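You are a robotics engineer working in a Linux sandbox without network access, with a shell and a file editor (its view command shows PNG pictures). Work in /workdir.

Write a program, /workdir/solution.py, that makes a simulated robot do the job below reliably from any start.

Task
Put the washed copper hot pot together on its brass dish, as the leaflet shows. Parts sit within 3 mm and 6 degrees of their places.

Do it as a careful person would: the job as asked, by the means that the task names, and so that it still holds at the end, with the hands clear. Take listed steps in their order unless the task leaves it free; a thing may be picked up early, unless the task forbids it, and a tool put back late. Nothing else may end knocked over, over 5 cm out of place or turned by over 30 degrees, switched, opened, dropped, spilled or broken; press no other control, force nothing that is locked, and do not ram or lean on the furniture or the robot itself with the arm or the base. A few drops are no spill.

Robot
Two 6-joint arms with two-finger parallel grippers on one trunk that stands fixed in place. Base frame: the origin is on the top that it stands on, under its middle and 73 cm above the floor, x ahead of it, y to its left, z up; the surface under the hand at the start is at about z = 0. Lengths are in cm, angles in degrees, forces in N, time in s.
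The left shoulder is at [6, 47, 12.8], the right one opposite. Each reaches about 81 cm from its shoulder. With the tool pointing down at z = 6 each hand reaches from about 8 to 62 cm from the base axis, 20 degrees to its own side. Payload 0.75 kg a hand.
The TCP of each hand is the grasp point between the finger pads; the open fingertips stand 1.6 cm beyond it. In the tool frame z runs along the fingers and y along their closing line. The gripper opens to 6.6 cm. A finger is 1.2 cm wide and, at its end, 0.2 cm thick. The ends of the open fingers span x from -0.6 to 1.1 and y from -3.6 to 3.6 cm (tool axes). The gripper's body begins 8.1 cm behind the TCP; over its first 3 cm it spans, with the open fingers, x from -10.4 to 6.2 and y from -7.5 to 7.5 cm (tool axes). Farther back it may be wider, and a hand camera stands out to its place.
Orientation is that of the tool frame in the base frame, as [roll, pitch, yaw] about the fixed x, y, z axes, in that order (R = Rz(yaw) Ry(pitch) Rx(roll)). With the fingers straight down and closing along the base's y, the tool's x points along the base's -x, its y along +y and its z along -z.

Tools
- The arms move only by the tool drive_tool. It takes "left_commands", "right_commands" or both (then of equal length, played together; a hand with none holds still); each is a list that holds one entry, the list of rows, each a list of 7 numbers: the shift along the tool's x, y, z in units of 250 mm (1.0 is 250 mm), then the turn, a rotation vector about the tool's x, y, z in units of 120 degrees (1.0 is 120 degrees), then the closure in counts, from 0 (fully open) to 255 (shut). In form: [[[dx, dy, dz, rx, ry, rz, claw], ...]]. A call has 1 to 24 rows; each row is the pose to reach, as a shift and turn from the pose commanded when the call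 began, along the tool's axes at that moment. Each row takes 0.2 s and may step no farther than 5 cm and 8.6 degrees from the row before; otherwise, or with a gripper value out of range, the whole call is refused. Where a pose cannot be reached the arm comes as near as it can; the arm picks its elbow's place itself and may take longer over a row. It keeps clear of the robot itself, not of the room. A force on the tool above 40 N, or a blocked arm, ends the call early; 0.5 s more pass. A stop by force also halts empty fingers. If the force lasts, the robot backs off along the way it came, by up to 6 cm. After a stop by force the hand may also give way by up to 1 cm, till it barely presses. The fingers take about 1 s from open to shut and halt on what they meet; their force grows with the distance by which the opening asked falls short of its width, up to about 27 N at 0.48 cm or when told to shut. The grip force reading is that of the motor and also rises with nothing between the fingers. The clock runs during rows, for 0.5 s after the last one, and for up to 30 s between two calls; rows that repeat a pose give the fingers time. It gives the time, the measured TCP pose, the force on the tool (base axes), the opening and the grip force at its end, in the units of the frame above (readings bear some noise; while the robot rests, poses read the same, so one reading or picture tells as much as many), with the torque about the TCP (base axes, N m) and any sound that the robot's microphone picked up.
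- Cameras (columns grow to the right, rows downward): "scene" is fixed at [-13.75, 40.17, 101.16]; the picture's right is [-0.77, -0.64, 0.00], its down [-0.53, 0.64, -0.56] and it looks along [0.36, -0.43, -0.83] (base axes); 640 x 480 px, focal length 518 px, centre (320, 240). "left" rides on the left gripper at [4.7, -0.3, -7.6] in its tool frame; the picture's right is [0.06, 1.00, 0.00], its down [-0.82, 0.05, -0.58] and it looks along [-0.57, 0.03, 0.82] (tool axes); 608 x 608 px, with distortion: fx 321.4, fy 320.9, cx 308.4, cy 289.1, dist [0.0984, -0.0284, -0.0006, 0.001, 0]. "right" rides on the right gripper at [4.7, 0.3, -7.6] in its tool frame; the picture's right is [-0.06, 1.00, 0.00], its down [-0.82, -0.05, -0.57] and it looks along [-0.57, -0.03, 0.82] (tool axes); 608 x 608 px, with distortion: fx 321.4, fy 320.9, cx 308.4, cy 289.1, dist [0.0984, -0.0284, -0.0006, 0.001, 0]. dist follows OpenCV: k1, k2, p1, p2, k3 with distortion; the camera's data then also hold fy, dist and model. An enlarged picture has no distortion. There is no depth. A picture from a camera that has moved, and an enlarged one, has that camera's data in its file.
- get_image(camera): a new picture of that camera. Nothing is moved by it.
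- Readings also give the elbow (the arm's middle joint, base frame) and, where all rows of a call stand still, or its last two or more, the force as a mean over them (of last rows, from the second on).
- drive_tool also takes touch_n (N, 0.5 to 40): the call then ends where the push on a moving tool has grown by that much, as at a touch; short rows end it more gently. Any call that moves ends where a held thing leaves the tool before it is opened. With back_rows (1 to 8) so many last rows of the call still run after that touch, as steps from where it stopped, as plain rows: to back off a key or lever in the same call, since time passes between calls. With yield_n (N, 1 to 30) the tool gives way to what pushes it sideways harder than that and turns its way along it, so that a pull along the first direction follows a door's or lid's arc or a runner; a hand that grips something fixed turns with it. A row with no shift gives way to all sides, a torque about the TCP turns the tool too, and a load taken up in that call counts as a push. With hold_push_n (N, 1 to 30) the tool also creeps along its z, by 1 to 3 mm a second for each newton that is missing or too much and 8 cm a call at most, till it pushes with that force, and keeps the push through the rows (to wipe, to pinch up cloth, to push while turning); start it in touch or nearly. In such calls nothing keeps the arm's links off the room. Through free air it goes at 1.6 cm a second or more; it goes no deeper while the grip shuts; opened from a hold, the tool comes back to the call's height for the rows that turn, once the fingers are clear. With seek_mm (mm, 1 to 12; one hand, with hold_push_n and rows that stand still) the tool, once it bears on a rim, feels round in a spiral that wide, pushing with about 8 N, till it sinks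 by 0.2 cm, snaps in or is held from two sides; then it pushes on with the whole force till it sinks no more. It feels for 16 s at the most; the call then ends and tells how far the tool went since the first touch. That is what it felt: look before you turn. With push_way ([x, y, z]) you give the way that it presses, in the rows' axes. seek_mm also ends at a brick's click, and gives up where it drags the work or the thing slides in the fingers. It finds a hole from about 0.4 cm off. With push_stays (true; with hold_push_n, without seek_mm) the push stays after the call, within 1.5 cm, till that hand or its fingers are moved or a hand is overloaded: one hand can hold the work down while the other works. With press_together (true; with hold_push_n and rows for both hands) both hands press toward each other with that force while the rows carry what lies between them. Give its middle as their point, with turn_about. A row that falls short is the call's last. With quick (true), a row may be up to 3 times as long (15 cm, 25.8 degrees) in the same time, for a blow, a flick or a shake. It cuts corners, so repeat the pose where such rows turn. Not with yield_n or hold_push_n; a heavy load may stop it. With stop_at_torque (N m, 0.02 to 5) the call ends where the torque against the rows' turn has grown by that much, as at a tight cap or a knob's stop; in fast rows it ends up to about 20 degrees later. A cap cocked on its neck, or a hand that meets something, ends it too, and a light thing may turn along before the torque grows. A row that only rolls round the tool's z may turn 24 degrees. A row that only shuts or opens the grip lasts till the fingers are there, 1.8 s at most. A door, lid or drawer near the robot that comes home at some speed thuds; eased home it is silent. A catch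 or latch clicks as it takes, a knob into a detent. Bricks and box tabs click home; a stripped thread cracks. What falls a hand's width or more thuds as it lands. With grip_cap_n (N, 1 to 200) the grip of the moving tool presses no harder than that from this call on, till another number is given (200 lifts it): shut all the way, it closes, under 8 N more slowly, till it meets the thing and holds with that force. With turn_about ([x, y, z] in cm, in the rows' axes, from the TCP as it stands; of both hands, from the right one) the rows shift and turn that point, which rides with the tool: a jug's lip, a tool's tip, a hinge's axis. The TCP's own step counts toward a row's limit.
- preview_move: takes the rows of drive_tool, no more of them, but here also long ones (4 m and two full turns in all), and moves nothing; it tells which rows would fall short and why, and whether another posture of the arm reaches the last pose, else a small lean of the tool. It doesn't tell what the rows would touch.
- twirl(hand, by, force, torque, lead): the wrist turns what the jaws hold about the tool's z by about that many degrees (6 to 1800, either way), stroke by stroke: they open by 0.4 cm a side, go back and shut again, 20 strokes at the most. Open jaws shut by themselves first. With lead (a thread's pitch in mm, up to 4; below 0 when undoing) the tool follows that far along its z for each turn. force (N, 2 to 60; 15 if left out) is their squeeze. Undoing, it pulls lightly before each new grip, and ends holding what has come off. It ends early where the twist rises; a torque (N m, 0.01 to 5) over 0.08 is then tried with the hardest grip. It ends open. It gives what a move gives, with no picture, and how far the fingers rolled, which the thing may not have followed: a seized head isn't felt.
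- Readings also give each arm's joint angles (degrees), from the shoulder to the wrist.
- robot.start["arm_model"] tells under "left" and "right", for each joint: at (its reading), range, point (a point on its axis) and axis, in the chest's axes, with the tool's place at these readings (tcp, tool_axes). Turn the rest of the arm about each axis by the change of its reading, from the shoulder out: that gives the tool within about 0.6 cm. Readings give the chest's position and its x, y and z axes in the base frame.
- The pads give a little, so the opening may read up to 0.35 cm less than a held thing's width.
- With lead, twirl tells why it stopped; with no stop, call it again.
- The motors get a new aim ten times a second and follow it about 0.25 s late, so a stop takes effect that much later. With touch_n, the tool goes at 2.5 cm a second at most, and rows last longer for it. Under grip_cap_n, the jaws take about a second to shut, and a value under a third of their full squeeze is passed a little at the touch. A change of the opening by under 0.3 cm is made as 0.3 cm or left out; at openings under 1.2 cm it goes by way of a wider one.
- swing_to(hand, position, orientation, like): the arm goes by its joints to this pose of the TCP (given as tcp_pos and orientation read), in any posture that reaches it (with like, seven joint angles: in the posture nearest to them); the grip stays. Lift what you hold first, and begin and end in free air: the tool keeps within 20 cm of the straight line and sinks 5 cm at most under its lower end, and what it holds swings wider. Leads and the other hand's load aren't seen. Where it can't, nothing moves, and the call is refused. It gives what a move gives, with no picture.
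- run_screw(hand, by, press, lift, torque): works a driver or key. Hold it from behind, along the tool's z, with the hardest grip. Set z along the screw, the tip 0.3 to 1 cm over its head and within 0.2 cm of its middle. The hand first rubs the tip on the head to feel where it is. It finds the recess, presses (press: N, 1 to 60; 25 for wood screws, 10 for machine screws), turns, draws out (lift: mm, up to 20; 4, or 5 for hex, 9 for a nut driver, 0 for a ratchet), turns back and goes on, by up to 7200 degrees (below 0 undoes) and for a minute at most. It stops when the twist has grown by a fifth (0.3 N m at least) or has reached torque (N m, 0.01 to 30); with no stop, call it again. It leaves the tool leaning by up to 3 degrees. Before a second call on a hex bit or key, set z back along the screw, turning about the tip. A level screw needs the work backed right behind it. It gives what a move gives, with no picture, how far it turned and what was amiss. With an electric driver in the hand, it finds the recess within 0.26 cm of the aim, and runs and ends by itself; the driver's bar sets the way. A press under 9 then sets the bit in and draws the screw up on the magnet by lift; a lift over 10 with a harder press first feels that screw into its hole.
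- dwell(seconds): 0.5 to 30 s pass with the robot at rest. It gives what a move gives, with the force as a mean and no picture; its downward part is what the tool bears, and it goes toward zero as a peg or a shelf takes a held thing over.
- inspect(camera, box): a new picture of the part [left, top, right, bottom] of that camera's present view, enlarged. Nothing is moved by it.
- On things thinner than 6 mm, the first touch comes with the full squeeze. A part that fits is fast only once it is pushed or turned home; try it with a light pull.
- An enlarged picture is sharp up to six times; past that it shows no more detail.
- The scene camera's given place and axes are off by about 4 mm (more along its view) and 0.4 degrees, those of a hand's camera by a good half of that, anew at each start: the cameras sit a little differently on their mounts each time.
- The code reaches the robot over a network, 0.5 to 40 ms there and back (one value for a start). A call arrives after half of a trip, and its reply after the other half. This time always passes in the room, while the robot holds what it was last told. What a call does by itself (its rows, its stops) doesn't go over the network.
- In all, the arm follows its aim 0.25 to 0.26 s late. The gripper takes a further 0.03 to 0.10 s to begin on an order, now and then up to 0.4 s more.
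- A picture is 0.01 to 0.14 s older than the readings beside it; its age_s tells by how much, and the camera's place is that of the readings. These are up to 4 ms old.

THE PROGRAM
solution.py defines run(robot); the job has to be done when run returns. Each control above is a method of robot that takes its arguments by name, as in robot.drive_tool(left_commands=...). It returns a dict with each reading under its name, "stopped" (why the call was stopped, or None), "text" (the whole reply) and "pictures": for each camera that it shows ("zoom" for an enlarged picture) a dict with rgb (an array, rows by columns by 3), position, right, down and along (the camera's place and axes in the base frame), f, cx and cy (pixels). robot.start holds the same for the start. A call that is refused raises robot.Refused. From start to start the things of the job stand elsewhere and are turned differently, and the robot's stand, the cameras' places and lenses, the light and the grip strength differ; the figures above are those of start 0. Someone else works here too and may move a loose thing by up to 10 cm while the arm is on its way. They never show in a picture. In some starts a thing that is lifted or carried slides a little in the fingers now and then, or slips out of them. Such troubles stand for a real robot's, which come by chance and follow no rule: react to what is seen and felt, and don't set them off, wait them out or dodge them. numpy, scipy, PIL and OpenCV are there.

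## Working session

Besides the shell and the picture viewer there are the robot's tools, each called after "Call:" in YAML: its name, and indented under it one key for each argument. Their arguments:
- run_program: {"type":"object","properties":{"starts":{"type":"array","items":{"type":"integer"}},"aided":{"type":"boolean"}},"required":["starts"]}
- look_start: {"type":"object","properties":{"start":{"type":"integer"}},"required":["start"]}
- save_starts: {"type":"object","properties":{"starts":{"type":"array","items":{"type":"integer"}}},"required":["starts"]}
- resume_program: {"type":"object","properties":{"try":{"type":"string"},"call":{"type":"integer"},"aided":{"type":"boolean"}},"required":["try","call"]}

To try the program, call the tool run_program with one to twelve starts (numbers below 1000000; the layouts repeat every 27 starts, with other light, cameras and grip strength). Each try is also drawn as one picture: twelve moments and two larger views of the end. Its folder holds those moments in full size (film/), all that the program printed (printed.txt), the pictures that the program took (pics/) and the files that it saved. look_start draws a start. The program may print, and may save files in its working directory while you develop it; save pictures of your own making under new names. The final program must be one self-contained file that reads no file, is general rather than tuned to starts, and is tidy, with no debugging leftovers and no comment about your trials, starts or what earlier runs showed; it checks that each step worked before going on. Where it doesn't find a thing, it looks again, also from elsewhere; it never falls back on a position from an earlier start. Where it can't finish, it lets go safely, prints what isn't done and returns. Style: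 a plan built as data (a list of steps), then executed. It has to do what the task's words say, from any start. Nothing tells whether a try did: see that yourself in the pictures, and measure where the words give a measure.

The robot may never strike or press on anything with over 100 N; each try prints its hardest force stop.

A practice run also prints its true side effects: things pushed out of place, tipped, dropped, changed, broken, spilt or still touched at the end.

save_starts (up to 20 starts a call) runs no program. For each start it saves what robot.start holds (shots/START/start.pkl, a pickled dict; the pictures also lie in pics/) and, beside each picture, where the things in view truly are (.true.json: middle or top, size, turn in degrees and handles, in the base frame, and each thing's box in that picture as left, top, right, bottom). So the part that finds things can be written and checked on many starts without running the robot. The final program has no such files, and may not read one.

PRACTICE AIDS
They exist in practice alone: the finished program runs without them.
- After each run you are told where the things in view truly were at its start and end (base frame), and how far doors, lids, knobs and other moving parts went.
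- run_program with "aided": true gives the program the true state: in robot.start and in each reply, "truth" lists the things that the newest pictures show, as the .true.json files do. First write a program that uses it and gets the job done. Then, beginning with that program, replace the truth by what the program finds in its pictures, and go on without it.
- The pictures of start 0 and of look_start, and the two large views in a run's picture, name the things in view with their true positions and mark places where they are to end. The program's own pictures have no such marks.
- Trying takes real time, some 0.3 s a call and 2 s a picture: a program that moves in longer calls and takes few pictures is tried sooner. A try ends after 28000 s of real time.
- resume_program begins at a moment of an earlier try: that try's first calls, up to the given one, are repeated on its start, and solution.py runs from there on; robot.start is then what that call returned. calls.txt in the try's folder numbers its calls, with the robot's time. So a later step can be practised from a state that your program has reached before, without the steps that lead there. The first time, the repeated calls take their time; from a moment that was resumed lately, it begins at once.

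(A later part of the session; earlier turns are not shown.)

```bash
cd /workdir; cat src/50_arm.py src/60_world.py
```

```text
# ---------------------------------------------------------------- arms

OPEN = 6.6
FINGERTIP = np.array([0.28, 0, 1.6])
DOWN = np.diag([-1.0, 1.0, -1.0])
FLANGE = about(1, 90)
JOINT_RANGE = np.array([[-135, 135], [-70, 70], [16, 158], [-110, 110], [15, 123], [-171, 171]], float)
JOINT_OFFSETS = np.array([1.2, 0.8, 1.0, 2.5, 1.5, 3.0])
JOINT_PLAY = np.array([0.27, 1.6, -0.65, 0.22, 0.45, 0.25])
STRETCHED = 55
FADE = (1, 0.85, 0.85, 0.65, 0.65, 0.35, 0.35, 0, 0)
SLACK = spread(0.15, 0.35)
FINGER = np.array([(x, y, z) for z, xs, thick in ((1.6, (-0.25, 0.8), 0.2), (-4.5, (-1.3, 2.1), 2.7), (-8.1, (-1.4, 2.0), 2.6))
                   for x in xs for y in (0, thick)])
FINGER_BALLS = np.array([(-0.05, 0.12, 1.35, 0.25), (0.6, 0.12, 1.35, 0.25), (-0.05, 0.35, 0.4, 0.45), (0.65, 0.35, 0.4, 0.45),
                         (-0.05, 0.6, -0.9, 0.65), (0.75, 0.6, -0.9, 0.65), (0, 0.95, -2.6, 1.0), (0.8, 0.95, -2.6, 1.0),
                         (0.3, 1.3, -5.0, 2.0), (0.3, 1.3, -7.3, 2.0)])
HAND_BALLS = np.array([(x, y, -10.2, 2.8) for x in (-4, 0, 3.6) for y in (-5, 0, 5)]
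                      + [(-8.2, y, -10.4, 3.0) for y in (-2.5, 2.5)]
                      + [(5.2, 0, -8.8, 2.6), (-7, 0, -14, 3.8), (0, 0, -14, 4.8), (0, 0, -18, 4.5)])
LINK_BALLS = np.array([(0.5, 0, 4.5), (0.75, 0, 4.5), (1, 0, 5), (1, 0.2, 4), (1, 0.4, 4), (1, 0.6, 4), (1, 0.8, 4), (1, 1, 4.5)])


class Linkage(Frame):
    """An arm's six joints, in degrees. Their errors are the offsets of the true angles from the read ones."""

    def __init__(self, belief, lengths, parent):
        super().__init__(belief, np.eye(4), np.diag(JOINT_OFFSETS ** 2), parent)
        self.lengths, self.read, self.offsets = lengths, np.zeros(6), np.zeros(6)

    def forward(self, q):
        """The tool's pose, the elbow and the wrist, from the shoulder."""
        q = np.moveaxis(q, -1, 0)
        upper = about(2, q[0]) @ about(1, q[1])
        fore = upper @ about(1, q[2] - 90)
        hand = fore @ about(0, q[3]) @ about(1, q[4]) @ about(0, q[5])
        elbow = upper[..., 2] * self.lengths[0]
        wrist = elbow + fore[..., 0] * self.lengths[1]
        return pose(hand @ FLANGE, wrist + hand[..., 0] * self.lengths[2]), elbow, wrist

    def inverse(self, T):
        def arccos(value):
            return np.degrees(np.arccos(np.clip(value, -1, 1)))

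        def arctan(y, x):
            return np.degrees(np.arctan2(y, x))

        a, b, c = self.lengths
        wrist = T[..., :3, 3] - c * T[..., :3, 2]
        d = norm(wrist, axis=-1)
        azimuth = arctan(wrist[..., 1], wrist[..., 0])
        shoulder = arccos(wrist[..., 2] / d) - arccos((a * a + d * d - b * b) / (2 * a * d))
        bend = arccos((d * d - a * a - b * b) / (2 * a * b))
        M = (about(2, azimuth) @ about(1, shoulder + bend - 90)).swapaxes(-1, -2) @ T[..., :3, :3] @ FLANGE.T
        return np.stack([azimuth, shoulder, bend, arctan(M[..., 1, 0], -M[..., 2, 0]), arccos(M[..., 0, 0]),
                         arctan(M[..., 0, 1], M[..., 0, 2])], -1)

    def freedom(self):
        return step_between(self.local, self.forward(self.read + self.offsets + 0.01 * np.eye(6))[0]).T / 0.01

    def correct(self, step):
        self.offsets = self.offsets + step
        self.local = self.forward(self.read + self.offsets)[0]


class Arm:
    """Drives one hand to true poses, making up for the joints' offsets and friction."""

    def __init__(self, robot, belief, side):
        self.robot, self.side, self.held = robot, side, None
        start, model = robot.start, robot.start["arm_model"][side]
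        points = np.array([model["point"][i] for i in (1, 3, 5)] + [model["tcp"]])
        self.shoulder = pose(p=points[0] + start["chest position"])
        self.base = Frame(belief, self.shoulder, spread(0.4, 0.3))
        self.joints = Linkage(belief, norm(np.diff(points, axis=0), axis=1), self.base)
        self.tool = Frame(belief, np.eye(4), SLACK, self.joints)
        self.note(start)
        self.mount = inv(self.reading) @ camera_pose(start["pictures"][side])
        self.camera = Frame(belief, self.mount, spread(0.2, 0.25), self.tool)
        self.aim, self.sag, self.trials, self.claw = self.joints.read, np.zeros(6), 0, 0

    def note(self, reply):
        """Takes in the readings of a reply."""
        R = Rotation.from_euler("xyz", reply[self.side + "_orientation"], degrees=True).as_matrix()
        self.reading, self.opening = pose(R, reply[self.side + "_tcp_pos"]), reply[self.side + "_opening"]
        read = self.joints.inverse(inv(self.shoulder) @ self.reading)
        keep = np.exp(-norm(read - self.joints.read) / 30)
        self.tool.local = nudged(np.eye(4), keep * step_between(np.eye(4), self.tool.local))
        self.tool.loosen((1 - keep ** 2) * SLACK, keep)
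        self.joints.read = read
        self.joints.correct(0)

    def solve(self, poses):
        """The joint readings at which the tool truly has those poses."""
        return self.joints.inverse(inv(self.base.T) @ poses @ inv(self.tool.local)) - self.joints.offsets

    @staticmethod
    def strain(q, bend=48):
        """How awkward a posture is, the more so with less bend in the elbow; infinite beyond the joints' ranges."""
        room = np.minimum(q - JOINT_RANGE[:, 0], JOINT_RANGE[:, 1] - q)
        cost = (6 * np.exp(-room.clip(0) / [5, 5, 14, 15, 9, 10])).sum(axis=-1) + (abs(q[..., 3]) + abs(q[..., 5])) / 200
        cost += ((bend - q[..., 2]).clip(0) / 6) ** 2
        return np.where((room > 0).all(axis=-1), cost, np.inf)

    def balls(self, q, opening):
        """Centres and radii of spheres round the fingers, the hand and the links, in that order."""
        T, elbow, wrist = self.joints.forward(q + self.joints.offsets)
        finger = FINGER_BALLS + [0, opening / 2, 0, 0]
        hand = np.vstack([finger, finger * [1, -1, 1, 1], HAND_BALLS])
        links = LINK_BALLS[:, :1] * elbow[..., None, :] + LINK_BALLS[:, 1:2] * (wrist - elbow)[..., None, :]
        centres = apply(self.base.T, np.concatenate([apply(T, hand[:, :3]), links], axis=-2))
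        return centres, np.r_[hand[:, 3], LINK_BALLS[:, 2]]

    def body(self, first=0):
        return Balls(np.column_stack(self.balls(self.joints.read, self.opening))[first:])

    def fingers(self):
        return [(Block((FINGER + [0, self.opening / 2, 0]) * [1, side, 1]), self.tool.T) for side in (1, -1)]

    def send(self, aims):
        """Plays joint aims as rows and returns whether they ran through. Raises if the hand lost what it held."""
        rows = inv(self.joints.forward(self.aim)[0]) @ self.joints.forward(aims)[0]
        rows = np.c_[rows[:, :3, 3] / 25, np.degrees(turn_of(rows[:, :3, :3])) / 120]
        commands = [[[*map(float, row), self.claw] for row in rows]]
        try:
            reply = self.robot.drive_tool(**{self.side + "_commands": commands})
        except self.robot.Refused as refusal:
            raise Trouble(f"a move of the {self.side} arm was refused: {refusal}")
        self.note(reply)
        short = "out of reach" in reply["text"]
        self.aim = self.joints.read if short or reply["stopped"] else aims[-1]
        if self.held and not self.holds(self.held):
            raise Trouble(f"the {self.held.name} left the fingers")
        if short:
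            raise Trouble(f"a pose was out of the {self.side} arm's reach")
        return not reply["stopped"]

    def holds(self, thing):
        return abs(self.opening - thing.grip.width) < 0.3

    @staticmethod
    def effort(steps):
        """The number of brisk rows that steps take."""
        return np.maximum(norm(steps[..., :3], axis=-1) / 3.0, np.degrees(norm(steps[..., 3:], axis=-1)) / 5.5)

    def play(self, path, stalls=3):
        """Sends joint angles with the sag added, and goes on after a stop that a stretched arm's friction explains."""
        aims = np.vstack([self.aim, path + self.sag])
        poses = self.joints.forward(aims)[0]
        counts = np.ceil(self.effort(step_between(poses[:-1], poses[1:])) / 1.5).clip(1).astype(int)
        aims = np.array([a + (b - a) * (k + 1) / n for a, b, n in zip(aims, aims[1:], counts) for k in range(n)])
        if not all(map(self.send, np.array_split(aims, -(-len(aims) // 24)))):
            if not stalls or self.joints.read[2] > STRETCHED:
                raise Trouble(f"the {self.side} arm was stopped on its way")
            self.play(path[norm(path - self.joints.read, axis=1).argmin():], stalls - 1)

    def follow(self, poses):
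        """Goes through true tool poses, one a row."""
        for part in np.array_split(self.solve(poses), -(-len(poses) // 22)):
            self.play(part)
            lag, self.trials = self.aim - self.joints.read, 0
            self.sag = self.sag.clip(lag - abs(JOINT_PLAY), lag + abs(JOINT_PLAY)).clip(-4, 4)

    def line(self, goal, pace):
        step = step_between(self.tool.T, goal)
        count = int(self.effort(step) / pace) + 1
        return nudged(self.tool.T, np.outer(np.arange(1, count + 1) / count, step))

    def glide(self, goal, pace):
        """A slow straight move with a fading tremor, which keeps friction from holding the joints off their aims."""
        path = self.solve(self.line(goal, pace))
        tremor = np.r_[np.ones(len(path) - 1), FADE]
        tremor[-2::-2] *= -1
        self.play(path[np.arange(len(tremor)).clip(0, len(path) - 1)] + np.outer(tremor, JOINT_PLAY))

    def settle(self, goal, point=(0, 0, 0), within=0.1):
        """Closes in on a pose through free air, learning the sag, until that point of the tool is in place."""
        for _ in range(6):
            miss = apply(goal, point) - apply(self.tool.T, point)
            twist = np.degrees(norm(step_between(self.tool.T, goal)[3:]))
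            if self.trials and norm(miss[:2]) < within and abs(miss[2]) < 2.5 * within and twist < 0.3 + 5 * within:
                return
            self.glide(goal, 0.25)
            self.trials += 1
            self.sag = (self.sag + (self.aim - self.joints.read - self.sag) / min(self.trials, 2)).clip(-4, 4)

    def height_over(self, goal):
        return self.tool.T[2, 3] - goal[2, 3]

    def grip(self, opening):
        claw = int(round(255 * (1 - min(opening, OPEN) / OPEN)))
        if claw != self.claw or opening - self.opening > 0.3:
            self.claw = claw
            self.play(self.aim[None] - self.sag)


# ---------------------------------------------------------------- planning

BOARD = 0.8
LEANS = np.array([-20, -10, 0, 10, 20, 30, 40, 50, 65, 80])
YAWS = np.arange(0, 360, 15)
RELAY_COST = 14.0
FIXTURES = [(Shape([Lathe([(0, 0), (wide, 0), (wide, foot), (thin, foot), (thin, high), (0, high)])]), pose(p=(x, y, 0)))
            for x, y, wide, foot, thin, high in ((-3, 0, 6.5, 7, 3.5, 60), (6, 47, 11.4, 8.8, 5, 16), (6, -47, 11.4, 8.8, 5, 16))]


class Thing(Frame):
    def __init__(self, belief, name):
        super().__init__(belief, np.eye(4), spread(1, 1))
        self.name, self.kind = name, name.split()[0]
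        self.known = self.dropped = self.in_scene = False
        self.shape, self.grip = SHAPES[self.kind], GRIPS.get(self.kind)
        self.core = 0.45 * np.ptp(self.shape.skin[:, 1])
        if self.grip:
            grip, sides = self.grip, (1, -1) if self.grip.wall else (0,)
            self.leans, side = np.array(list(product(LEANS, sides)), float).T
            sine, cosine = np.sin(np.radians(self.leans)), np.cos(np.radians(self.leans))
            pinch = np.c_[0 * side, grip.wall * side, grip.low + 0.5 * abs(sine) + grip.deep * cosine]
            tools = pose(about(1, -self.leans) @ DOWN, pinch) @ pose(p=grip.deep * UP - FINGERTIP)
            self.grasps = pose(about(2, YAWS), (*grip.at, 0)) @ tools[:, None]

    @property
    def middle(self):
        return apply(self.T, self.shape.middle)

    @property
    def last(self):
        """Where it was last known to be, if it ever was."""
        return self.middle if self.local[:3, 3].any() else None

    def spun(self, yaw):
        """A turn of the thing about the point where it is gripped."""
        pivot = pose(p=(*self.grip.at, 0))
        return pivot @ pose(about(2, yaw)) @ inv(pivot)


def clearance(points, obstacles):
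    """Distance from the table, from the leaflet that leans behind the work, and from the obstacles."""
    room = np.minimum(points[..., 2], 0.94 * (54.5 + 0.35 * points[..., 2] - points[..., 0]))
    for shape, T in obstacles + FIXTURES:
        room = np.minimum(room, shape.distance(apply(inv(T), points)))
    return room


def by_yaw(table):
    """A table of grasp costs, for each yaw that the thing might have."""
    return np.array([np.roll(table, -k, axis=-1) for k in range(len(YAWS))])


def cheapest(table):
    return np.unravel_index(table.argmin(), table.shape)


class Planner:
    """Chooses arms, grasps, viewpoints and routes that keep clear of everything known."""

    def __init__(self, arms, things):
        self.arms, self.things = arms, things
        self.chance, self.setbacks, self.tried = np.random.default_rng(0), 0, []

    def known(self, *skip):
        stack = self.things["dish"].known
        return [thing for thing in self.things.values()
                if thing.known and thing not in skip and (stack or not isinstance(thing.parent, Thing))]

    def lost(self):
        return [thing for thing in self.things.values() if not thing.known]

    def obstacles(self, *skip):
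        return [(thing.shape, thing.T) for thing in self.known(*skip)]

    def other(self, arm):
        return self.arms[arm is self.arms[0]]

    def grasp_costs(self, thing, T, hover, obstacles=None):
        """The cost of holding the thing at T, and at a hover from there, by arm, lean and yaw of the grasp."""
        obstacles = self.obstacles(thing) if obstacles is None else obstacles
        fingers, tables = 2 * len(FINGER_BALLS), []
        for arm in self.arms:
            cost = (np.where(thing.leans > 0, thing.leans / 28, thing.leans / 12) ** 2)[:, None] + 0 * YAWS
            for shift in hover, np.zeros(3):
                q = arm.solve(shifted(T @ thing.grasps, shift))
                cost = cost + arm.strain(q, thing.grip.bend) / 2
            usable = np.isfinite(cost)
            if usable.any():
                centres, radii = arm.balls(q[usable], thing.grip.room)
                room = clearance(centres, obstacles)
                room[:, fingers:] = np.minimum(room[:, fingers:], thing.shape.distance(apply(inv(T), centres[:, fingers:]))) - 0.8
                room -= radii
                cost[usable] += np.where(room.min(axis=1) > 0.1, (1.5 * np.exp(-room.clip(0) / 0.6)).sum(axis=1), np.inf)
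            tables.append(cost)
        return np.array(tables)

    def source_costs(self, thing, T=None):
        return self.grasp_costs(thing, thing.T if T is None else T, 6 * UP)

    def seat_costs(self, thing, step, seat, obstacles=None):
        return self.grasp_costs(thing, seat, seat[:3, :3] @ [0, step.aside, step.high + 1], obstacles)

    @staticmethod
    def transfer_cost(source, target):
        return min((source + target).min(), source.min() + target.min() + 1.5 * RELAY_COST)

    def lid_costs(self, pot):
        """For each yaw of the pot at that pose, how hard the lids are to put on."""
        steps = [step for step in PLAN if step.yaw is not None]
        lids = [self.things[step.part] for step in steps]
        sources, costs = [self.source_costs(lid) for lid in lids], []
        for T in pot @ pose(about(2, YAWS)):
            target = self.seat_costs(lids[0], steps[0], T @ pose(p=steps[0].rise * UP), [(SHAPES["pot"], T)])
            costs.append([self.transfer_cost(source, target) for source in sources])
        costs = np.minimum(costs, 200)
        return (costs + np.roll(costs[:, ::-1], len(YAWS) // 2, axis=0)).min(axis=1)

    def free_spots(self, thing):
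        """Poses on the board where the thing has room in any yaw."""
        pivot = np.array([*thing.grip.at, 0])
        reach = norm((thing.shape.skin - pivot)[:, :2], axis=1).max()
        spots = np.array(list(product(np.arange(20 + thing.shape.radius * 0.6, 48, 4), np.arange(-32, 33, 4), [BOARD])))
        columns = spots[:, None] + np.outer([1, 3, 6, 10], UP)
        room = np.min([shape.distance(apply(inv(T), columns)) for shape, T in self.obstacles(thing)], axis=(0, 2))
        return [pose(p=spot - pivot) for spot in spots[room > min(reach + 2.0, room.max() - 0.5)]]

    def resting_place(self, arm):
        """Where the arm can set down what it holds."""
        thing = arm.held
        places = np.array([spot @ thing.spun(yaw) for spot in self.free_spots(thing) for yaw in YAWS])
        tools = places @ inv(thing.local)
        q = arm.solve(tools)
        cost = arm.strain(q) + arm.strain(arm.solve(shifted(tools, 4 * UP)), thing.grip.bend)
        cost += self.setbacks * self.chance.random(len(q))
        cost += 0.1 * norm(places[:, :3, 3] - thing.T[:3, 3], axis=1)
        centres, radii = arm.balls(q, thing.grip.room)
        cost += 30 * (0.5 - (clearance(centres, self.obstacles(thing)) - radii).min(axis=1)).clip(0)
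        if np.isinf(cost.min()):
            raise Trouble(f"no place to set the {thing.name} down")
        return places[cost.argmin()]

    def hemmed_in(self, arm):
        centres, radii = arm.balls(arm.joints.read, arm.opening)
        everything = [(thing.shape, thing.T) for thing in self.things.values()]
        return (clearance(centres, everything) - radii).min() < 4

    def leg(self, thing, step, seat):
        """Arm, grasp and the thing's pose at the end of its next move, and whether that is its seat.

        Where no grasp suits both ends, or there is no seat, the thing is set down on a free spot."""
        source, best, onward = self.source_costs(thing), (np.inf, None), None
        for arm, tool in self.tried:
            alike = ((thing.T @ thing.grasps)[..., :3, :3] * tool[:3, :3]).sum(axis=(2, 3)) - 3
            source[self.arms.index(arm)] += 3 * np.exp(3 * alike)
        if seat is not None:
            extra = np.zeros(len(YAWS)) if step.yaw is None else np.where(YAWS, np.inf, 0)
            if thing.kind == "pot":
                extra = self.lid_costs(seat)
            targets = by_yaw(self.seat_costs(thing, step, seat)) + (extra - extra.min())[:, None, None, None]
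            k, a, *grasp = index = cheapest(source + targets)
            best = (source + targets)[index], (self.arms[a], thing.grasps[tuple(grasp)], seat @ thing.spun(YAWS[k]), True)
            onward = targets.min(axis=0)
        if onward is None or best[0] > source.min() + onward.min() + RELAY_COST:
            for spot in self.free_spots(thing):
                between = by_yaw(self.source_costs(thing, spot))
                total = source + between + RELAY_COST + 0.03 * norm(spot[:3, 3] - thing.T[:3, 3])
                total += (between + (0 if onward is None else onward)).min(axis=(1, 2, 3), keepdims=True)
                k, a, *grasp = index = cheapest(total)
                if total[index] < best[0]:
                    best = total[index], (self.arms[a], thing.grasps[tuple(grasp)], spot @ thing.spun(YAWS[k]), False)
        if not np.isfinite(best[0]):
            raise Trouble(f"no arm can move the {thing.name} from where it lies")
        return best[1]

    def hover(self, arm, thing, tool, clear):
        """A pose short of the grasp from which the arm's camera has the thing well in view."""
        up, back = np.array(list(product(clear + np.arange(1.5, 10, 1.5), range(-3, 13, 3)))).T
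        hovers = shifted(tool, np.outer(up, UP) - np.outer(back, tool[:3, 2] * [1, 1, 0]))
        q = arm.solve(hovers)
        centres, radii = arm.balls(q, OPEN)
        ahead = unit(apply(inv(hovers @ arm.camera.local), thing.middle[None]))[:, 0, 2]
        cost = arm.strain(q) + 30 * (1 - ahead) + 0.6 * abs(up - clear - 6)
        cost += 10 * (1.5 - (clearance(centres, self.obstacles()) - radii).min(axis=1)).clip(0)
        return hovers[cost.argmin()]

    def vantages(self, arm, target, distance, elevation, screens, baseline=None):
        """Tool poses from which the arm's camera looks at the target past its own fingers, the best first."""
        home = heading(arm.shoulder[:3, 3] - target)
        azimuth, slope, away = np.array(list(product(home + np.arange(-105, 106, 15), elevation + np.arange(-10, 31, 10),
                                                     distance * np.array([0.85, 1, 1.2, 1.45, 1.8])))).T
        back = (about(2, azimuth) @ about(1, -slope))[..., 0]
        right = unit(np.cross(back, UP))
        cameras = pose(np.stack([right, np.cross(right, back), -back], -1) @ about(0, -22), target + away[:, None] * back)
        tools = cameras @ inv(arm.camera.local)
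        q = arm.solve(tools)
        cost = arm.strain(q) + 4 * away / distance + ((slope - elevation) / 15) ** 2
        if baseline is not None:
            cost += 3 * (back @ baseline) ** 2
        usable = np.flatnonzero(np.isfinite(cost))
        centres, radii = arm.balls(q[usable], OPEN)
        room = clearance(centres, self.obstacles(arm.held) + [(self.other(arm).body(), np.eye(4))]) - radii
        usable = usable[room.min(axis=1) > 4.5]
        usable = usable[np.argsort(cost[usable])[:60]]
        marks = target + np.vstack([np.zeros(3), 2 * np.eye(3), -2 * np.eye(3)[:2]])
        for i in usable:
            cost[i] += 12 * screened(marks, cameras[i, :3, 3], screens).mean()
        return tools[usable[np.argsort(cost[usable])]]

    def route(self, arm, goal):
        """Tool poses to the goal, round the shoulder. A held thing goes upright and as low as is clear."""
        held, shoulder = arm.held, arm.shoulder[:3, 3]
        upright = DOWN
        if held:
            axis = held.local[:3, 2]
            upright = about(1, np.degrees(np.arctan2(-axis[0], -axis[2]))) @ DOWN

        def polar(T):
            azimuth = heading(T[:3, 3] - shoulder)
            M = about(2, -azimuth) @ T[:3, :3] @ upright.T
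            tilt = swing(UP, M[:, 2])
            return np.array([norm((T[:3, 3] - shoulder)[:2]), azimuth, T[2, 3], heading((tilt.T @ M)[:, 0]), *turn_of(tilt)[:2]])

        def poses(stops):
            radius, azimuth, height, spin = stops.T[:4]
            R = about(2, azimuth)
            return pose(R @ turn(np.c_[stops[:, 4:], 0 * spin]) @ about(2, spin) @ upright,
                        R[..., 0] * radius[:, None] + np.c_[np.tile(shoulder[:2], (len(spin), 1)), height])

        def between(stops, places):
            return np.array([np.interp(places, np.arange(len(stops)), column) for column in stops.T]).T

        def bends(end, height, pull):
            inner = end - [pull, 0, 0, 0, 0, 0]
            return [end, inner + [0, 0, max(height - end[2], 0), 0, 0, 0], inner + [0, 0, height - end[2], 0, 0, 0]]

        def cost(stops):
            T = poses(stops)
            rows = arm.effort(step_between(T[:-1], T[1:]))
            return (rows * (1 + (0.25 * (stops[1:, 2] + stops[:-1, 2] - 2 * lowest).clip(0) / 2 if held else 0))).sum()

        first, last = polar(arm.tool.T), polar(goal)
        lowest = BOARD + 2.8 - (apply(held.local, held.shape.skin) @ upright[2]).min() if held else 17.0
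        options = [np.array(bends(first, height, a) + bends(last, height, b)[::-1])
                   for height, a, b in product(lowest + np.array([0, 2, 4, 7, 10, 14, 18, 23]), *[(0, 6, 13, 22, -8)] * 2)]
        if not held or norm(goal[:3, 3] - arm.tool.T[:3, 3]) < 15:
            options.append(np.array([first, last]))
        options.sort(key=cost)
        obstacles, partner = self.obstacles(held), self.other(arm).body()
        for margin, stops in product((2.6, 1.5), options):
            places = np.linspace(0, len(stops) - 1, 16 * len(stops))
            T = poses(between(stops, places))
            gone = np.r_[0, np.cumsum(arm.effort(step_between(T[:-1], T[1:])) + 1e-6)]
            pace = 0.65 if held else 1.0
            share = np.linspace(0, 1, int(gone[-1] / pace * 1.3) + 3)
            along = gone[-1] * (share - 0.1 * np.sin(2 * np.pi * share) / np.pi)
            T = poses(between(stops, np.interp(along, gone, places)))
            q = arm.solve(T)
            excess = np.maximum(JOINT_RANGE[:, 0] - q, q - JOINT_RANGE[:, 1])
            if (excess > np.maximum(excess[0], excess[-1]).clip(0) + 3).any() or abs(np.diff(q, axis=0)).max() > 25:
                continue
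            centres, radii = arm.balls(q, arm.opening)
            if held:
                centres = np.concatenate([centres, apply(T @ held.local, held.shape.skin)], axis=1)
                radii = np.r_[radii, np.zeros(len(held.shape.skin))]
            room = (np.minimum(clearance(centres, obstacles), partner.distance(centres) - 1.5) - radii).min(axis=1)
            need = np.minimum(margin, np.minimum(room[0] + 0.5 * along, room[-1] + 0.5 * (gone[-1] - along)) - 0.3)
            if (room >= need).all():
                return T[1:]
        raise Trouble(f"no clear way for the {arm.side} arm")
```

```bash
cd /workdir; cat src/70_sight.py src/80_job.py
```

```text
# ---------------------------------------------------------------- looking

def rests(kind, fallen):
    """The turns in which a part may rest: standing, leaning on the board's edge, or after a fall."""
    shape = SHAPES[kind]
    if shape.yaw_period:
        return about(2, np.arange(0, shape.yaw_period, 20))
    if fallen:
        return np.vstack([about(2, np.arange(0, 360, 20)) @ about(1, 90), about(2, YAWS[::3]) @ about(1, 24)])
    return about(1, np.array(LOOKS[kind].tilts))


def on_table(point, margin):
    return -margin - 5 < point[0] < 56 + margin and abs(point[1]) < 78 + margin


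class Sight:
    """Takes pictures and brings what they show into the belief. A camera is named by its arm, or None."""

    def __init__(self, robot, belief, planner):
        self.robot, self.belief, self.planner = robot, belief, planner
        self.scene = Frame(belief, camera_pose(robot.start["pictures"]["scene"]), spread(0.55, 0.4))
        for arm in planner.arms:
            if arm.opening > OPEN - 0.1:
                picture = self.wrap(arm, robot.start["pictures"][arm.side])
                self.measure(picture, arm.tool, FINGER_EDGES, spread(0.02, 0.1), [], need=0.5)

    def wrap(self, arm, data):
        picture = Picture(data)
        read = arm.reading @ arm.mount if arm else camera_pose(self.robot.start["pictures"]["scene"])
        picture.arm, picture.eye, picture.offset = arm, arm.camera if arm else self.scene, inv(read) @ picture.pose
        return picture

    def snap(self, arm, centre=None, radius=0):
        """A picture, enlarged round a sphere if one is given."""
        name = arm.side if arm else "scene"
        lens, box = self.robot.start["pictures"][name], None
        size = np.array(lens["rgb"].shape[1::-1])
        if centre is not None:
            local = apply(inv((arm.camera if arm else self.scene).T), centre)
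            ray = local[:2] / max(local[2], 1)
            k1, k2 = lens.get("dist", (0, 0))[:2]
            middle = ray * (1 + k1 * (ray @ ray) + k2 * (ray @ ray) ** 2) * lens["f"] + [lens["cx"], lens["cy"]]
            half = max(radius / max(local[2], 1) * lens["f"] * np.sqrt(1 + ray @ ray), size.min() / 12)
            if half < 0.36 * size.min() or not arm:
                half = min(half, 0.3 * size.max()) * size / size.max() if not arm else half
                middle = middle.clip(half, size - half)
                box = [float(v) for v in (*(middle - half), *(middle + half))]
        reply = self.robot.inspect(camera=name, box=box) if box else self.robot.get_image(camera=name)
        return self.wrap(arm, reply["pictures"]["zoom" if box else name])

    def screens(self, viewer, *skip):
        """Whatever may stand between that camera and a thing."""
        screens = self.planner.obstacles(*skip)
        for arm in self.planner.arms:
            screens += arm.fingers() + ([] if arm is viewer else [(arm.body(2 * len(FINGER_BALLS)), np.eye(4))])
        return screens

    def measure(self, picture, frame, shape, blur, screens, need=0.3, scales=(1, 0.4, 0), learn=True):
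        prior = self.belief.doubt(frame, picture.eye) + blur
        found = fit(picture, picture.eye.T @ picture.offset, shape, frame.T, prior, screens, scales)
        if learn and found.good(need):
            self.belief.learn(frame, picture.eye, prior, step_between(frame.T, found.T), found.info)
        return found

    def track(self, picture, thing, jump=None, **options):
        """Fits a thing near where it is believed to be, or a jump away if it clearly fits better there."""
        ray = thing.middle - picture.eye.T[:3, 3]
        blur = spread(0.012 + 0.3 * norm(ray) / picture.focal[0], 0.35)
        blur[:3, :3] += np.outer(ray, ray) * (0.02 / thing.shape.radius) ** 2
        screens = self.screens(picture.arm, thing)
        if jump is not None:
            near, far = (self.measure(picture, thing, thing.shape, blur + k * jump, screens, learn=False) for k in (0, 1))
            if far.good(0.36) and far.share > 0.25 and near.support < 0.8 * far.support:
                thing.loosen(jump)
        found = self.measure(picture, thing, thing.shape, blur, screens, **options)
        if thing.kind == "pot" and found.good() and not any(each.parent is thing for each in self.planner.known()):
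            yaw = handle_yaw(picture, picture.eye.T @ picture.offset, thing.shape, found.T, screens)
            if abs(yaw) > 2 and (abs(yaw) < 15 or angle(ray, -UP) < 50):
                thing.local = thing.local @ pose(about(2, heading((inv(thing.T) @ found.T)[:3, 0]) + yaw))
                thing.loosen(spread(0, 0, 2))
        return found

    def review(self, picture, *skip, **options):
        """Tracks the known things in a picture, those that look largest first. Returns their fits."""
        view = inv(picture.eye.T @ picture.offset)
        places = {thing: apply(view, thing.middle) for thing in self.planner.known(*skip)}
        things = [thing for thing, p in places.items() if 4 < p[2] and picture.inside(picture.project(p), 0)]
        things.sort(key=lambda thing: norm(places[thing]) / thing.shape.radius)
        return {thing: self.track(picture, thing, **options) for thing in things}

    def matches(self, picture, kind, floor, fallen, allowed):
        """(likeness, pose from the camera) of the places where the picture may show a part of that kind."""
        camera, shape, screens = picture.eye.T @ picture.offset, SHAPES[kind], self.screens(picture.arm)
        tried, rated = [], []
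        for _, T in scan(picture, camera, shape, rests(kind, fallen), floor, allowed):
            middle = apply(T, shape.middle)
            if len(tried) < 8 and sum(norm(middle - other) < 1.5 for other in tried) < 1 + fallen \
                    and not screened(middle[None] + UP, camera[:3, 3], screens)[0]:
                tried.append(middle)
                found = fit(picture, camera, shape, T, spread((0.4, 0.4, 0.35), 7 if shape.radius < 5 else 2, 12), screens)
                rated.append((likeness(picture, camera, kind, found, screens), inv(picture.eye.T) @ found.T))
        return rated

    def discover(self, pictures, floor=0.6, fallen=False, allowed=on_table):
        """Takes up the lost things that the pictures surely show, the large ones first."""
        for large in True, False:
            kinds = sorted({thing.kind for thing in self.planner.lost() if (thing.shape.radius > 5) == large})
            rated = [(*match, kind, picture) for kind in kinds for picture in pictures
                     for match in self.matches(picture, kind, floor, fallen, allowed)]
            for score, view, kind, picture in sorted(rated, key=lambda item: -item[0]):
                T = picture.eye.T @ view
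                thing = next((each for each in self.planner.lost() if each.kind == kind), None)
                if not thing or score < LOOKS[kind].sure:
                    continue
                rivals = [each for each in self.planner.known() if not each.parent and not thing.dropped
                          and norm((each.middle - apply(T, thing.shape.middle))[:2]) < max(each.core, thing.core)]
                if all(large and each.shape.radius < 5 for each in rivals):
                    for each in rivals:
                        each.known = False
                    self.adopt(picture, thing, T)

    def adopt(self, picture, thing, T):
        cov = spread((8, 8, 0.45), 6 if thing.shape.radius < 5 else 2, 10)
        thing.reset(T, cov)
        thing.known, thing.dropped, thing.in_scene = True, False, picture.arm is None
        self.track(picture, thing, scales=(0, 0))
        if thing.kind == "dish":
            tilt = turn_of(swing(thing.T[:3, 2], UP))
            self.belief.impose(thing, np.r_[0, 0, BOARD - thing.T[2, 3], tilt], spread((100, 100, 0.04), 0.15, 1000))


# ---------------------------------------------------------------- the job

TILES = [np.array([29.0, y, 0]) for y in (-52, -20, 12, 44)]
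SPOTS = [np.array([x, y, 0.0]) for x, y in ((30, 38), (30, -38), (22, 10), (22, -10), (42, 18), (42, -18), (14, 28), (14, -28),
                                            (42, 52), (42, -52), (18, -62), (18, 62))]
SLIDE = spread(0.5, 7)
NUDGE = spread((0.9, 0.9, 0.15), 3, 6)
PATIENCE = 7


class Job:
    def __init__(self, robot):
        belief = Belief()
        self.arms = [Arm(robot, belief, side) for side in ("left", "right")]
        self.things = {name: Thing(belief, name) for name in ["dish"] + [step.part for step in PLAN]}
        self.planner = Planner(self.arms, self.things)
        self.sight = Sight(robot, belief, self.planner)
        self.built, self.uncalibrated = [], list(self.arms)

    # moving about

    def travel(self, arm, goal):
        arm.follow(self.planner.route(arm, goal))

    def park(self, arm):
        home = pose(DOWN, arm.shoulder[:3, 3] + [21, 0, 13])
        if norm(arm.tool.T[:3, 3] - home[:3, 3]) > 3:
            self.travel(arm, home)

    def rise(self, arm, height):
        """Lifts the hand straight up, as far as it reaches."""
        poses = arm.line(shifted(arm.tool.T, height * UP), 0.2)
        strain = arm.strain(arm.solve(poses))
        beyond = np.flatnonzero(np.isinf(strain) & np.maximum.accumulate(np.isfinite(strain)))
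        arm.follow(poses[:beyond[0]] if len(beyond) else poses)

    def face(self, arm, target, distance, elevation, screens, baseline=None):
        """Brings an empty hand's camera to look at the target. Returns whether there was a way."""
        for tool in self.planner.vantages(arm, target, distance, elevation, screens, baseline)[:4]:
            try:
                route = self.planner.route(arm, tool)
            except Trouble:
                continue
            arm.follow(route)
            arm.grip(OPEN)
            return True
        return False

    # finding things

    def overlook(self, arm, spot, elevation=55):
        """A picture of a spot from well above it, taken into the belief; none if the arm finds no way."""
        self.park(self.planner.other(arm))
        if not self.face(arm, spot, 40, elevation, []):
            return []
        picture = self.sight.snap(arm)
        self.sight.review(picture)
        return [picture]

    def survey(self):
        """Checks that the loose things lie where they did, and searches for those that do not."""
        for arm in self.arms:
            self.park(arm)
        pictures = [self.sight.snap(None, tile, 32) for tile in TILES]
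        fits = [self.sight.review(picture, *self.stack()[1:], learn=False) for picture in pictures]
        for thing in self.planner.known():
            own = [each[thing] for each in fits if thing in each]
            if any(found.good() for found in own):
                thing.in_scene = thing.in_scene or any(found.good(0.45) and found.share > 0.8 for found in own)
            elif thing.in_scene and any(found.share > 0.8 for found in own):
                thing.known = False
        self.sight.discover(pictures)
        while self.uncalibrated and self.things["dish"].known:
            self.sight.discover(self.overlook(self.uncalibrated[0], self.things["dish"].T[:3, 3]))
            self.uncalibrated.pop(0)
        for thing in self.planner.lost():
            if thing.last is not None:
                self.search_near(thing)
        for spot, far in [(spot, far) for far in (False, True) for spot in SPOTS]:
            if self.planner.lost():
                pictures = self.overlook(self.arms[int(spot[1] < 0) ^ far], spot)
                for fallen in (False, True)[:1 + any(thing.last is not None for thing in self.planner.lost())]:
                    self.sight.discover(pictures, fallen=fallen)
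        missing = self.planner.lost()
        if missing:
            for thing in self.planner.known(*self.stack()):
                self.lose(thing)
            raise Trouble("not found: " + ", ".join(thing.name for thing in missing))

    def search_near(self, thing):
        """Looks round the place where a thing was last, from both sides; a dropped one may lie on the stack."""
        place = thing.last * [1, 1, 0]
        floors = [0.6] + thing.dropped * [self.top(each) for each in self.stack() if each.kind in ("dish", "grate", "lid")]
        for arm in sorted(self.arms, key=lambda arm: norm(arm.shoulder[:3, 3] - place)):
            pictures = [] if thing.known else self.overlook(arm, place)
            for fallen, floor in product((False, True)[:1 + thing.dropped], floors):
                centre, radius = (place, 30) if floor < BOARD else (self.things["dish"].middle, 8)
                self.sight.discover(pictures, floor, fallen, lambda p, margin: norm((p - centre)[:2]) < radius + margin)

    def lose(self, thing, dropped=False):
        thing.known, thing.dropped = False, dropped
        thing.reset(thing.T, spread(1, 1))

    # checking the stack

    def stack(self):
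        return [self.things["dish"]] + [self.things[step.part] for step in self.built]

    @staticmethod
    def top(thing):
        return thing.T[2, 3] + thing.shape.lathes[0].profile[:, 1].max()

    def seat(self, step):
        return self.things[step.on].T @ pose(about(2, step.yaw or 0), step.rise * UP)

    def misfit(self, step):
        """How far the part is from its seat: sideways, and in height or tilt at its rim."""
        thing = self.things[step.part]
        miss = inv(self.seat(step)) @ thing.T
        aside = norm(miss[:2, 3]) + (0 if step.yaw is None else 0.3 * thing.shape.radius * abs(miss[1, 0]))
        return aside, abs(miss[2, 3]) + thing.shape.radius * np.radians(angle(miss[:3, 2], UP))

    def sits(self, step):
        aside, height = self.misfit(step)
        return aside < 0.3 and height < 0.3 + 0.01 * self.things[step.part].shape.radius

    def watch(self, arms, step):
        """Measures a part against the stack with those arms' cameras."""
        thing, base, dish = self.things[step.part], self.things[step.on], self.things["dish"]
        centre = (thing.middle + base.middle) / 2
        radius = max(each.shape.span + norm(each.middle - centre) for each in (thing, base))
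        thing.loosen(spread(0.1, 1.2))
        dish.loosen(spread((0.05, 0.05, 0), 0, 0.3))
        marks = sorted((each for each in self.stack() if each is not thing), key=lambda each: (each is not base, -each.core))
        part_seen = stack_seen = False
        for arm in arms:
            picture = self.sight.snap(arm, centre, radius)
            stack_seen |= any([self.sight.track(picture, each).good() for each in marks])
            part_seen |= self.sight.track(picture, thing, None if part_seen else SLIDE).good()
        if not stack_seen:
            self.lose(dish)
            raise Trouble(f"the {base.name} is not where it was")
        if not part_seen:
            if not any(arm.held is thing for arm in self.arms):
                self.lose(thing, dropped=True)
            raise Trouble(f"the {thing.name} was not seen over its seat")

    # handling parts

    def spot(self, arm, thing):
        picture, before = self.sight.snap(arm), thing.T
        thing.loosen(spread(0.15, 1.5))
        if not self.sight.track(picture, thing, NUDGE).good():
            self.lose(thing)
            raise Trouble(f"the {thing.name} is not where it was")
        self.sight.review(picture, thing)
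        if angle(before[:3, 0], thing.T[:3, 0]) > 20:
            raise Trouble(f"the {thing.name} is turned otherwise than it seemed")

    def pick(self, arm, thing, grasp):
        grip, tool = thing.grip, thing.T @ grasp
        clear = (thing.shape.skin[:, 2].max() - grip.low + 1.3) * UP
        self.planner.tried.append((arm, tool))
        self.park(self.planner.other(arm))
        self.travel(arm, self.planner.hover(arm, thing, tool, clear[2]))
        arm.grip(OPEN)
        self.spot(arm, thing)
        for _ in range(3):
            above = shifted(thing.T @ grasp, clear)
            arm.settle(above, within=0.2)
            self.spot(arm, thing)
            if norm(shifted(thing.T @ grasp, clear)[:3, 3] - above[:3, 3]) < 0.5:
                break
        arm.grip(grip.room)
        tool = thing.T @ grasp
        arm.settle(shifted(tool, clear), within=0.2)
        arm.glide(tool, 0.12)
        if arm.height_over(tool) < 0.7:
            arm.settle(tool, within=0.13)
        if arm.height_over(tool) < 0.5:
            arm.grip(0)
        if not arm.holds(thing):
            arm.grip(grip.room)
            self.lose(thing)
            raise Trouble(f"the fingers did not close on the {thing.name}")
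        thing.reset(inv(grasp), spread(0.2, 3), arm.tool)
        arm.held, thing.in_scene = thing, False
        self.rise(arm, 3)
        arm.settle(shifted(tool, 3 * UP), within=0.4)

    def place(self, arm, step, goal):
        thing, base, helper = self.things[step.part], self.things[step.on], self.planner.other(arm)
        seat = inv(base.T) @ goal
        wide, high, low = step.aside, step.high, step.low

        def tool(aside, up):
            T = base.T @ seat @ pose(p=(0, aside, up)) @ inv(thing.local)
            if np.isinf(arm.strain(arm.solve(T))):
                raise Trouble(f"the {thing.name} cannot be brought to its seat in this grip")
            return T

        def align():
            for _ in range(4):
                arm.settle(tool(0, low), thing.local[:3, 3])
                self.watch(eyes, step)
                miss = apply(tool(0, low) @ thing.local, thing.shape.skin) - apply(thing.T, thing.shape.skin)
                if norm(miss[:, :2], axis=1).max() < 0.2 and abs(miss[:, 2]).max() < 0.45:
                    return

        self.travel(arm, tool(wide, high))
        target = goal[:3, 3] + UP
        screens = [screen for screen in self.sight.screens(helper, thing, *self.stack()) if not isinstance(screen[0], Block)]
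        eyes = [helper] * self.face(helper, target, 24, 28, screens, unit(arm.camera.T[:3, 3] - target)) + [arm]
        self.watch(eyes, step)
        arm.settle(tool(wide, high), thing.local[:3, 3], within=0.2)
        arm.glide(tool(wide / 3, low + 1), 0.25)
        for _ in range(5):
            align()
            heights = [np.inf]
            for push in 0.25, 0.7, 1.2:
                arm.glide(shifted(tool(0, 0), -push * UP), 0.06)
                heights.append(arm.height_over(tool(0, 0)))
                if not 0.15 < heights[-1] < heights[-2] - 0.04:
                    break
            self.watch(eyes, step)
            if self.misfit(step)[1] < 0.3 + 0.02 * thing.shape.radius:
                break
            seat[:2, 3] -= 0.11 * unit((inv(base.T) @ thing.T)[:2, 3])
            arm.glide(tool(0, low), 0.15)
        else:
            raise Trouble(f"the {thing.name} did not go down into its seat")
        self.release(arm, base)
        for _ in range(2):
            self.watch(eyes, step)
            if self.sits(step):
                local = pose(about(2, heading(thing.local[:3, 0])), (*thing.local[:2, 3], step.rise))
                thing.reset(local, spread((0.04, 0.04, 0.04), 0.25, 0.5), base)
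                return self.built.append(step)
        raise Trouble(f"the {thing.name} does not sit right")

    def set_down(self, arm, goal):
        thing = arm.held
        self.travel(arm, shifted(goal, 3 * UP) @ inv(thing.local))
        picture = self.sight.snap(arm)
        self.sight.track(picture, thing, SLIDE)
        self.sight.review(picture, thing)
        arm.settle(shifted(goal, 1.5 * UP) @ inv(thing.local), thing.local[:3, 3], within=0.3)
        arm.glide(shifted(goal, -0.8 * UP) @ inv(thing.local), 0.1)
        self.release(arm, None)

    def release(self, arm, base):
        thing, arm.held = arm.held, None
        thing.reset(inv(base.T) @ thing.T if base else thing.T, spread(0.15, 2) if base else spread(0.5, 3), base)
        arm.grip(thing.grip.room)
        self.rise(arm, thing.shape.skin[:, 2].max() - thing.grip.low + 2)
        arm.grip(OPEN)

    def match_lids(self, step):
        """Gives each lid the side of the pot that is easier for it."""
        first, second = self.things["lid 1"], self.things["lid 2"]
        sources = [self.planner.source_costs(lid) for lid in (first, second)]
        seats = [self.planner.seat_costs(first, step, self.seat(step) @ pose(about(2, yaw))) for yaw in (0, 180)]
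        costs = np.minimum([[self.planner.transfer_cost(source, seat) for seat in seats] for source in sources], 200)
        if np.trace(costs[::-1]) < np.trace(costs):
            first.name, second.name = second.name, first.name
            self.things.update({lid.name: lid for lid in (first, second)})

    def assemble(self, step):
        if step.yaw == 0 and not any(self.things[name].parent for name in ("lid 1", "lid 2")):
            self.match_lids(step)
        thing = self.things[step.part]
        for _ in range(3):
            arm, grasp, goal, final = self.planner.leg(thing, step, self.seat(step))
            self.pick(arm, thing, grasp)
            if final:
                return self.place(arm, step, goal)
            self.set_down(arm, goal)
        raise Trouble(f"found no grip to bring the {thing.name} to its seat")

    def recover(self):
        """Frees both hands: what is still held is set down on the board."""
        for arm in self.arms:
            if arm.held and not arm.holds(arm.held):
                self.lose(arm.held, dropped=True)
                arm.held = None
            if arm.held:
                self.rise(arm, 3.5)
                self.set_down(arm, self.planner.resting_place(arm))
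            else:
                arm.grip(max(arm.opening, 2))
                if self.planner.hemmed_in(arm):
                    self.rise(arm, 6)
                arm.grip(OPEN)

    def execute(self, plan):
        """Works through the steps, and after a setback frees the hands, looks again and tries anew."""
        self.planner.setbacks = 0
        while self.planner.setbacks < PATIENCE and len(self.built) < len(plan):
            try:
                if self.planner.setbacks:
                    self.recover()
                self.survey()
                self.assemble(next(step for step in plan if step not in self.built))
                self.planner.setbacks, self.planner.tried = 0, []
            except Trouble as trouble:
                print(f"Setback: {trouble}.")
                self.planner.setbacks += 1
        return [step for step in plan if step not in self.built]

    def leave(self):
        for _ in range(3):
            try:
                if self.planner.setbacks:
                    self.recover()
                for arm in self.arms:
                    self.park(arm)
                return
            except Trouble as trouble:
                print(f"Setback: {trouble}.")
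                self.planner.setbacks += 1


def run(robot):
    job = Job(robot)
    undone = job.execute(PLAN)
    job.leave()
    for step in undone:
        print(f"Not done: the {step.part} is not on the {step.on}.")
    if not undone:
        print("The hot pot stands assembled on its dish.")
```

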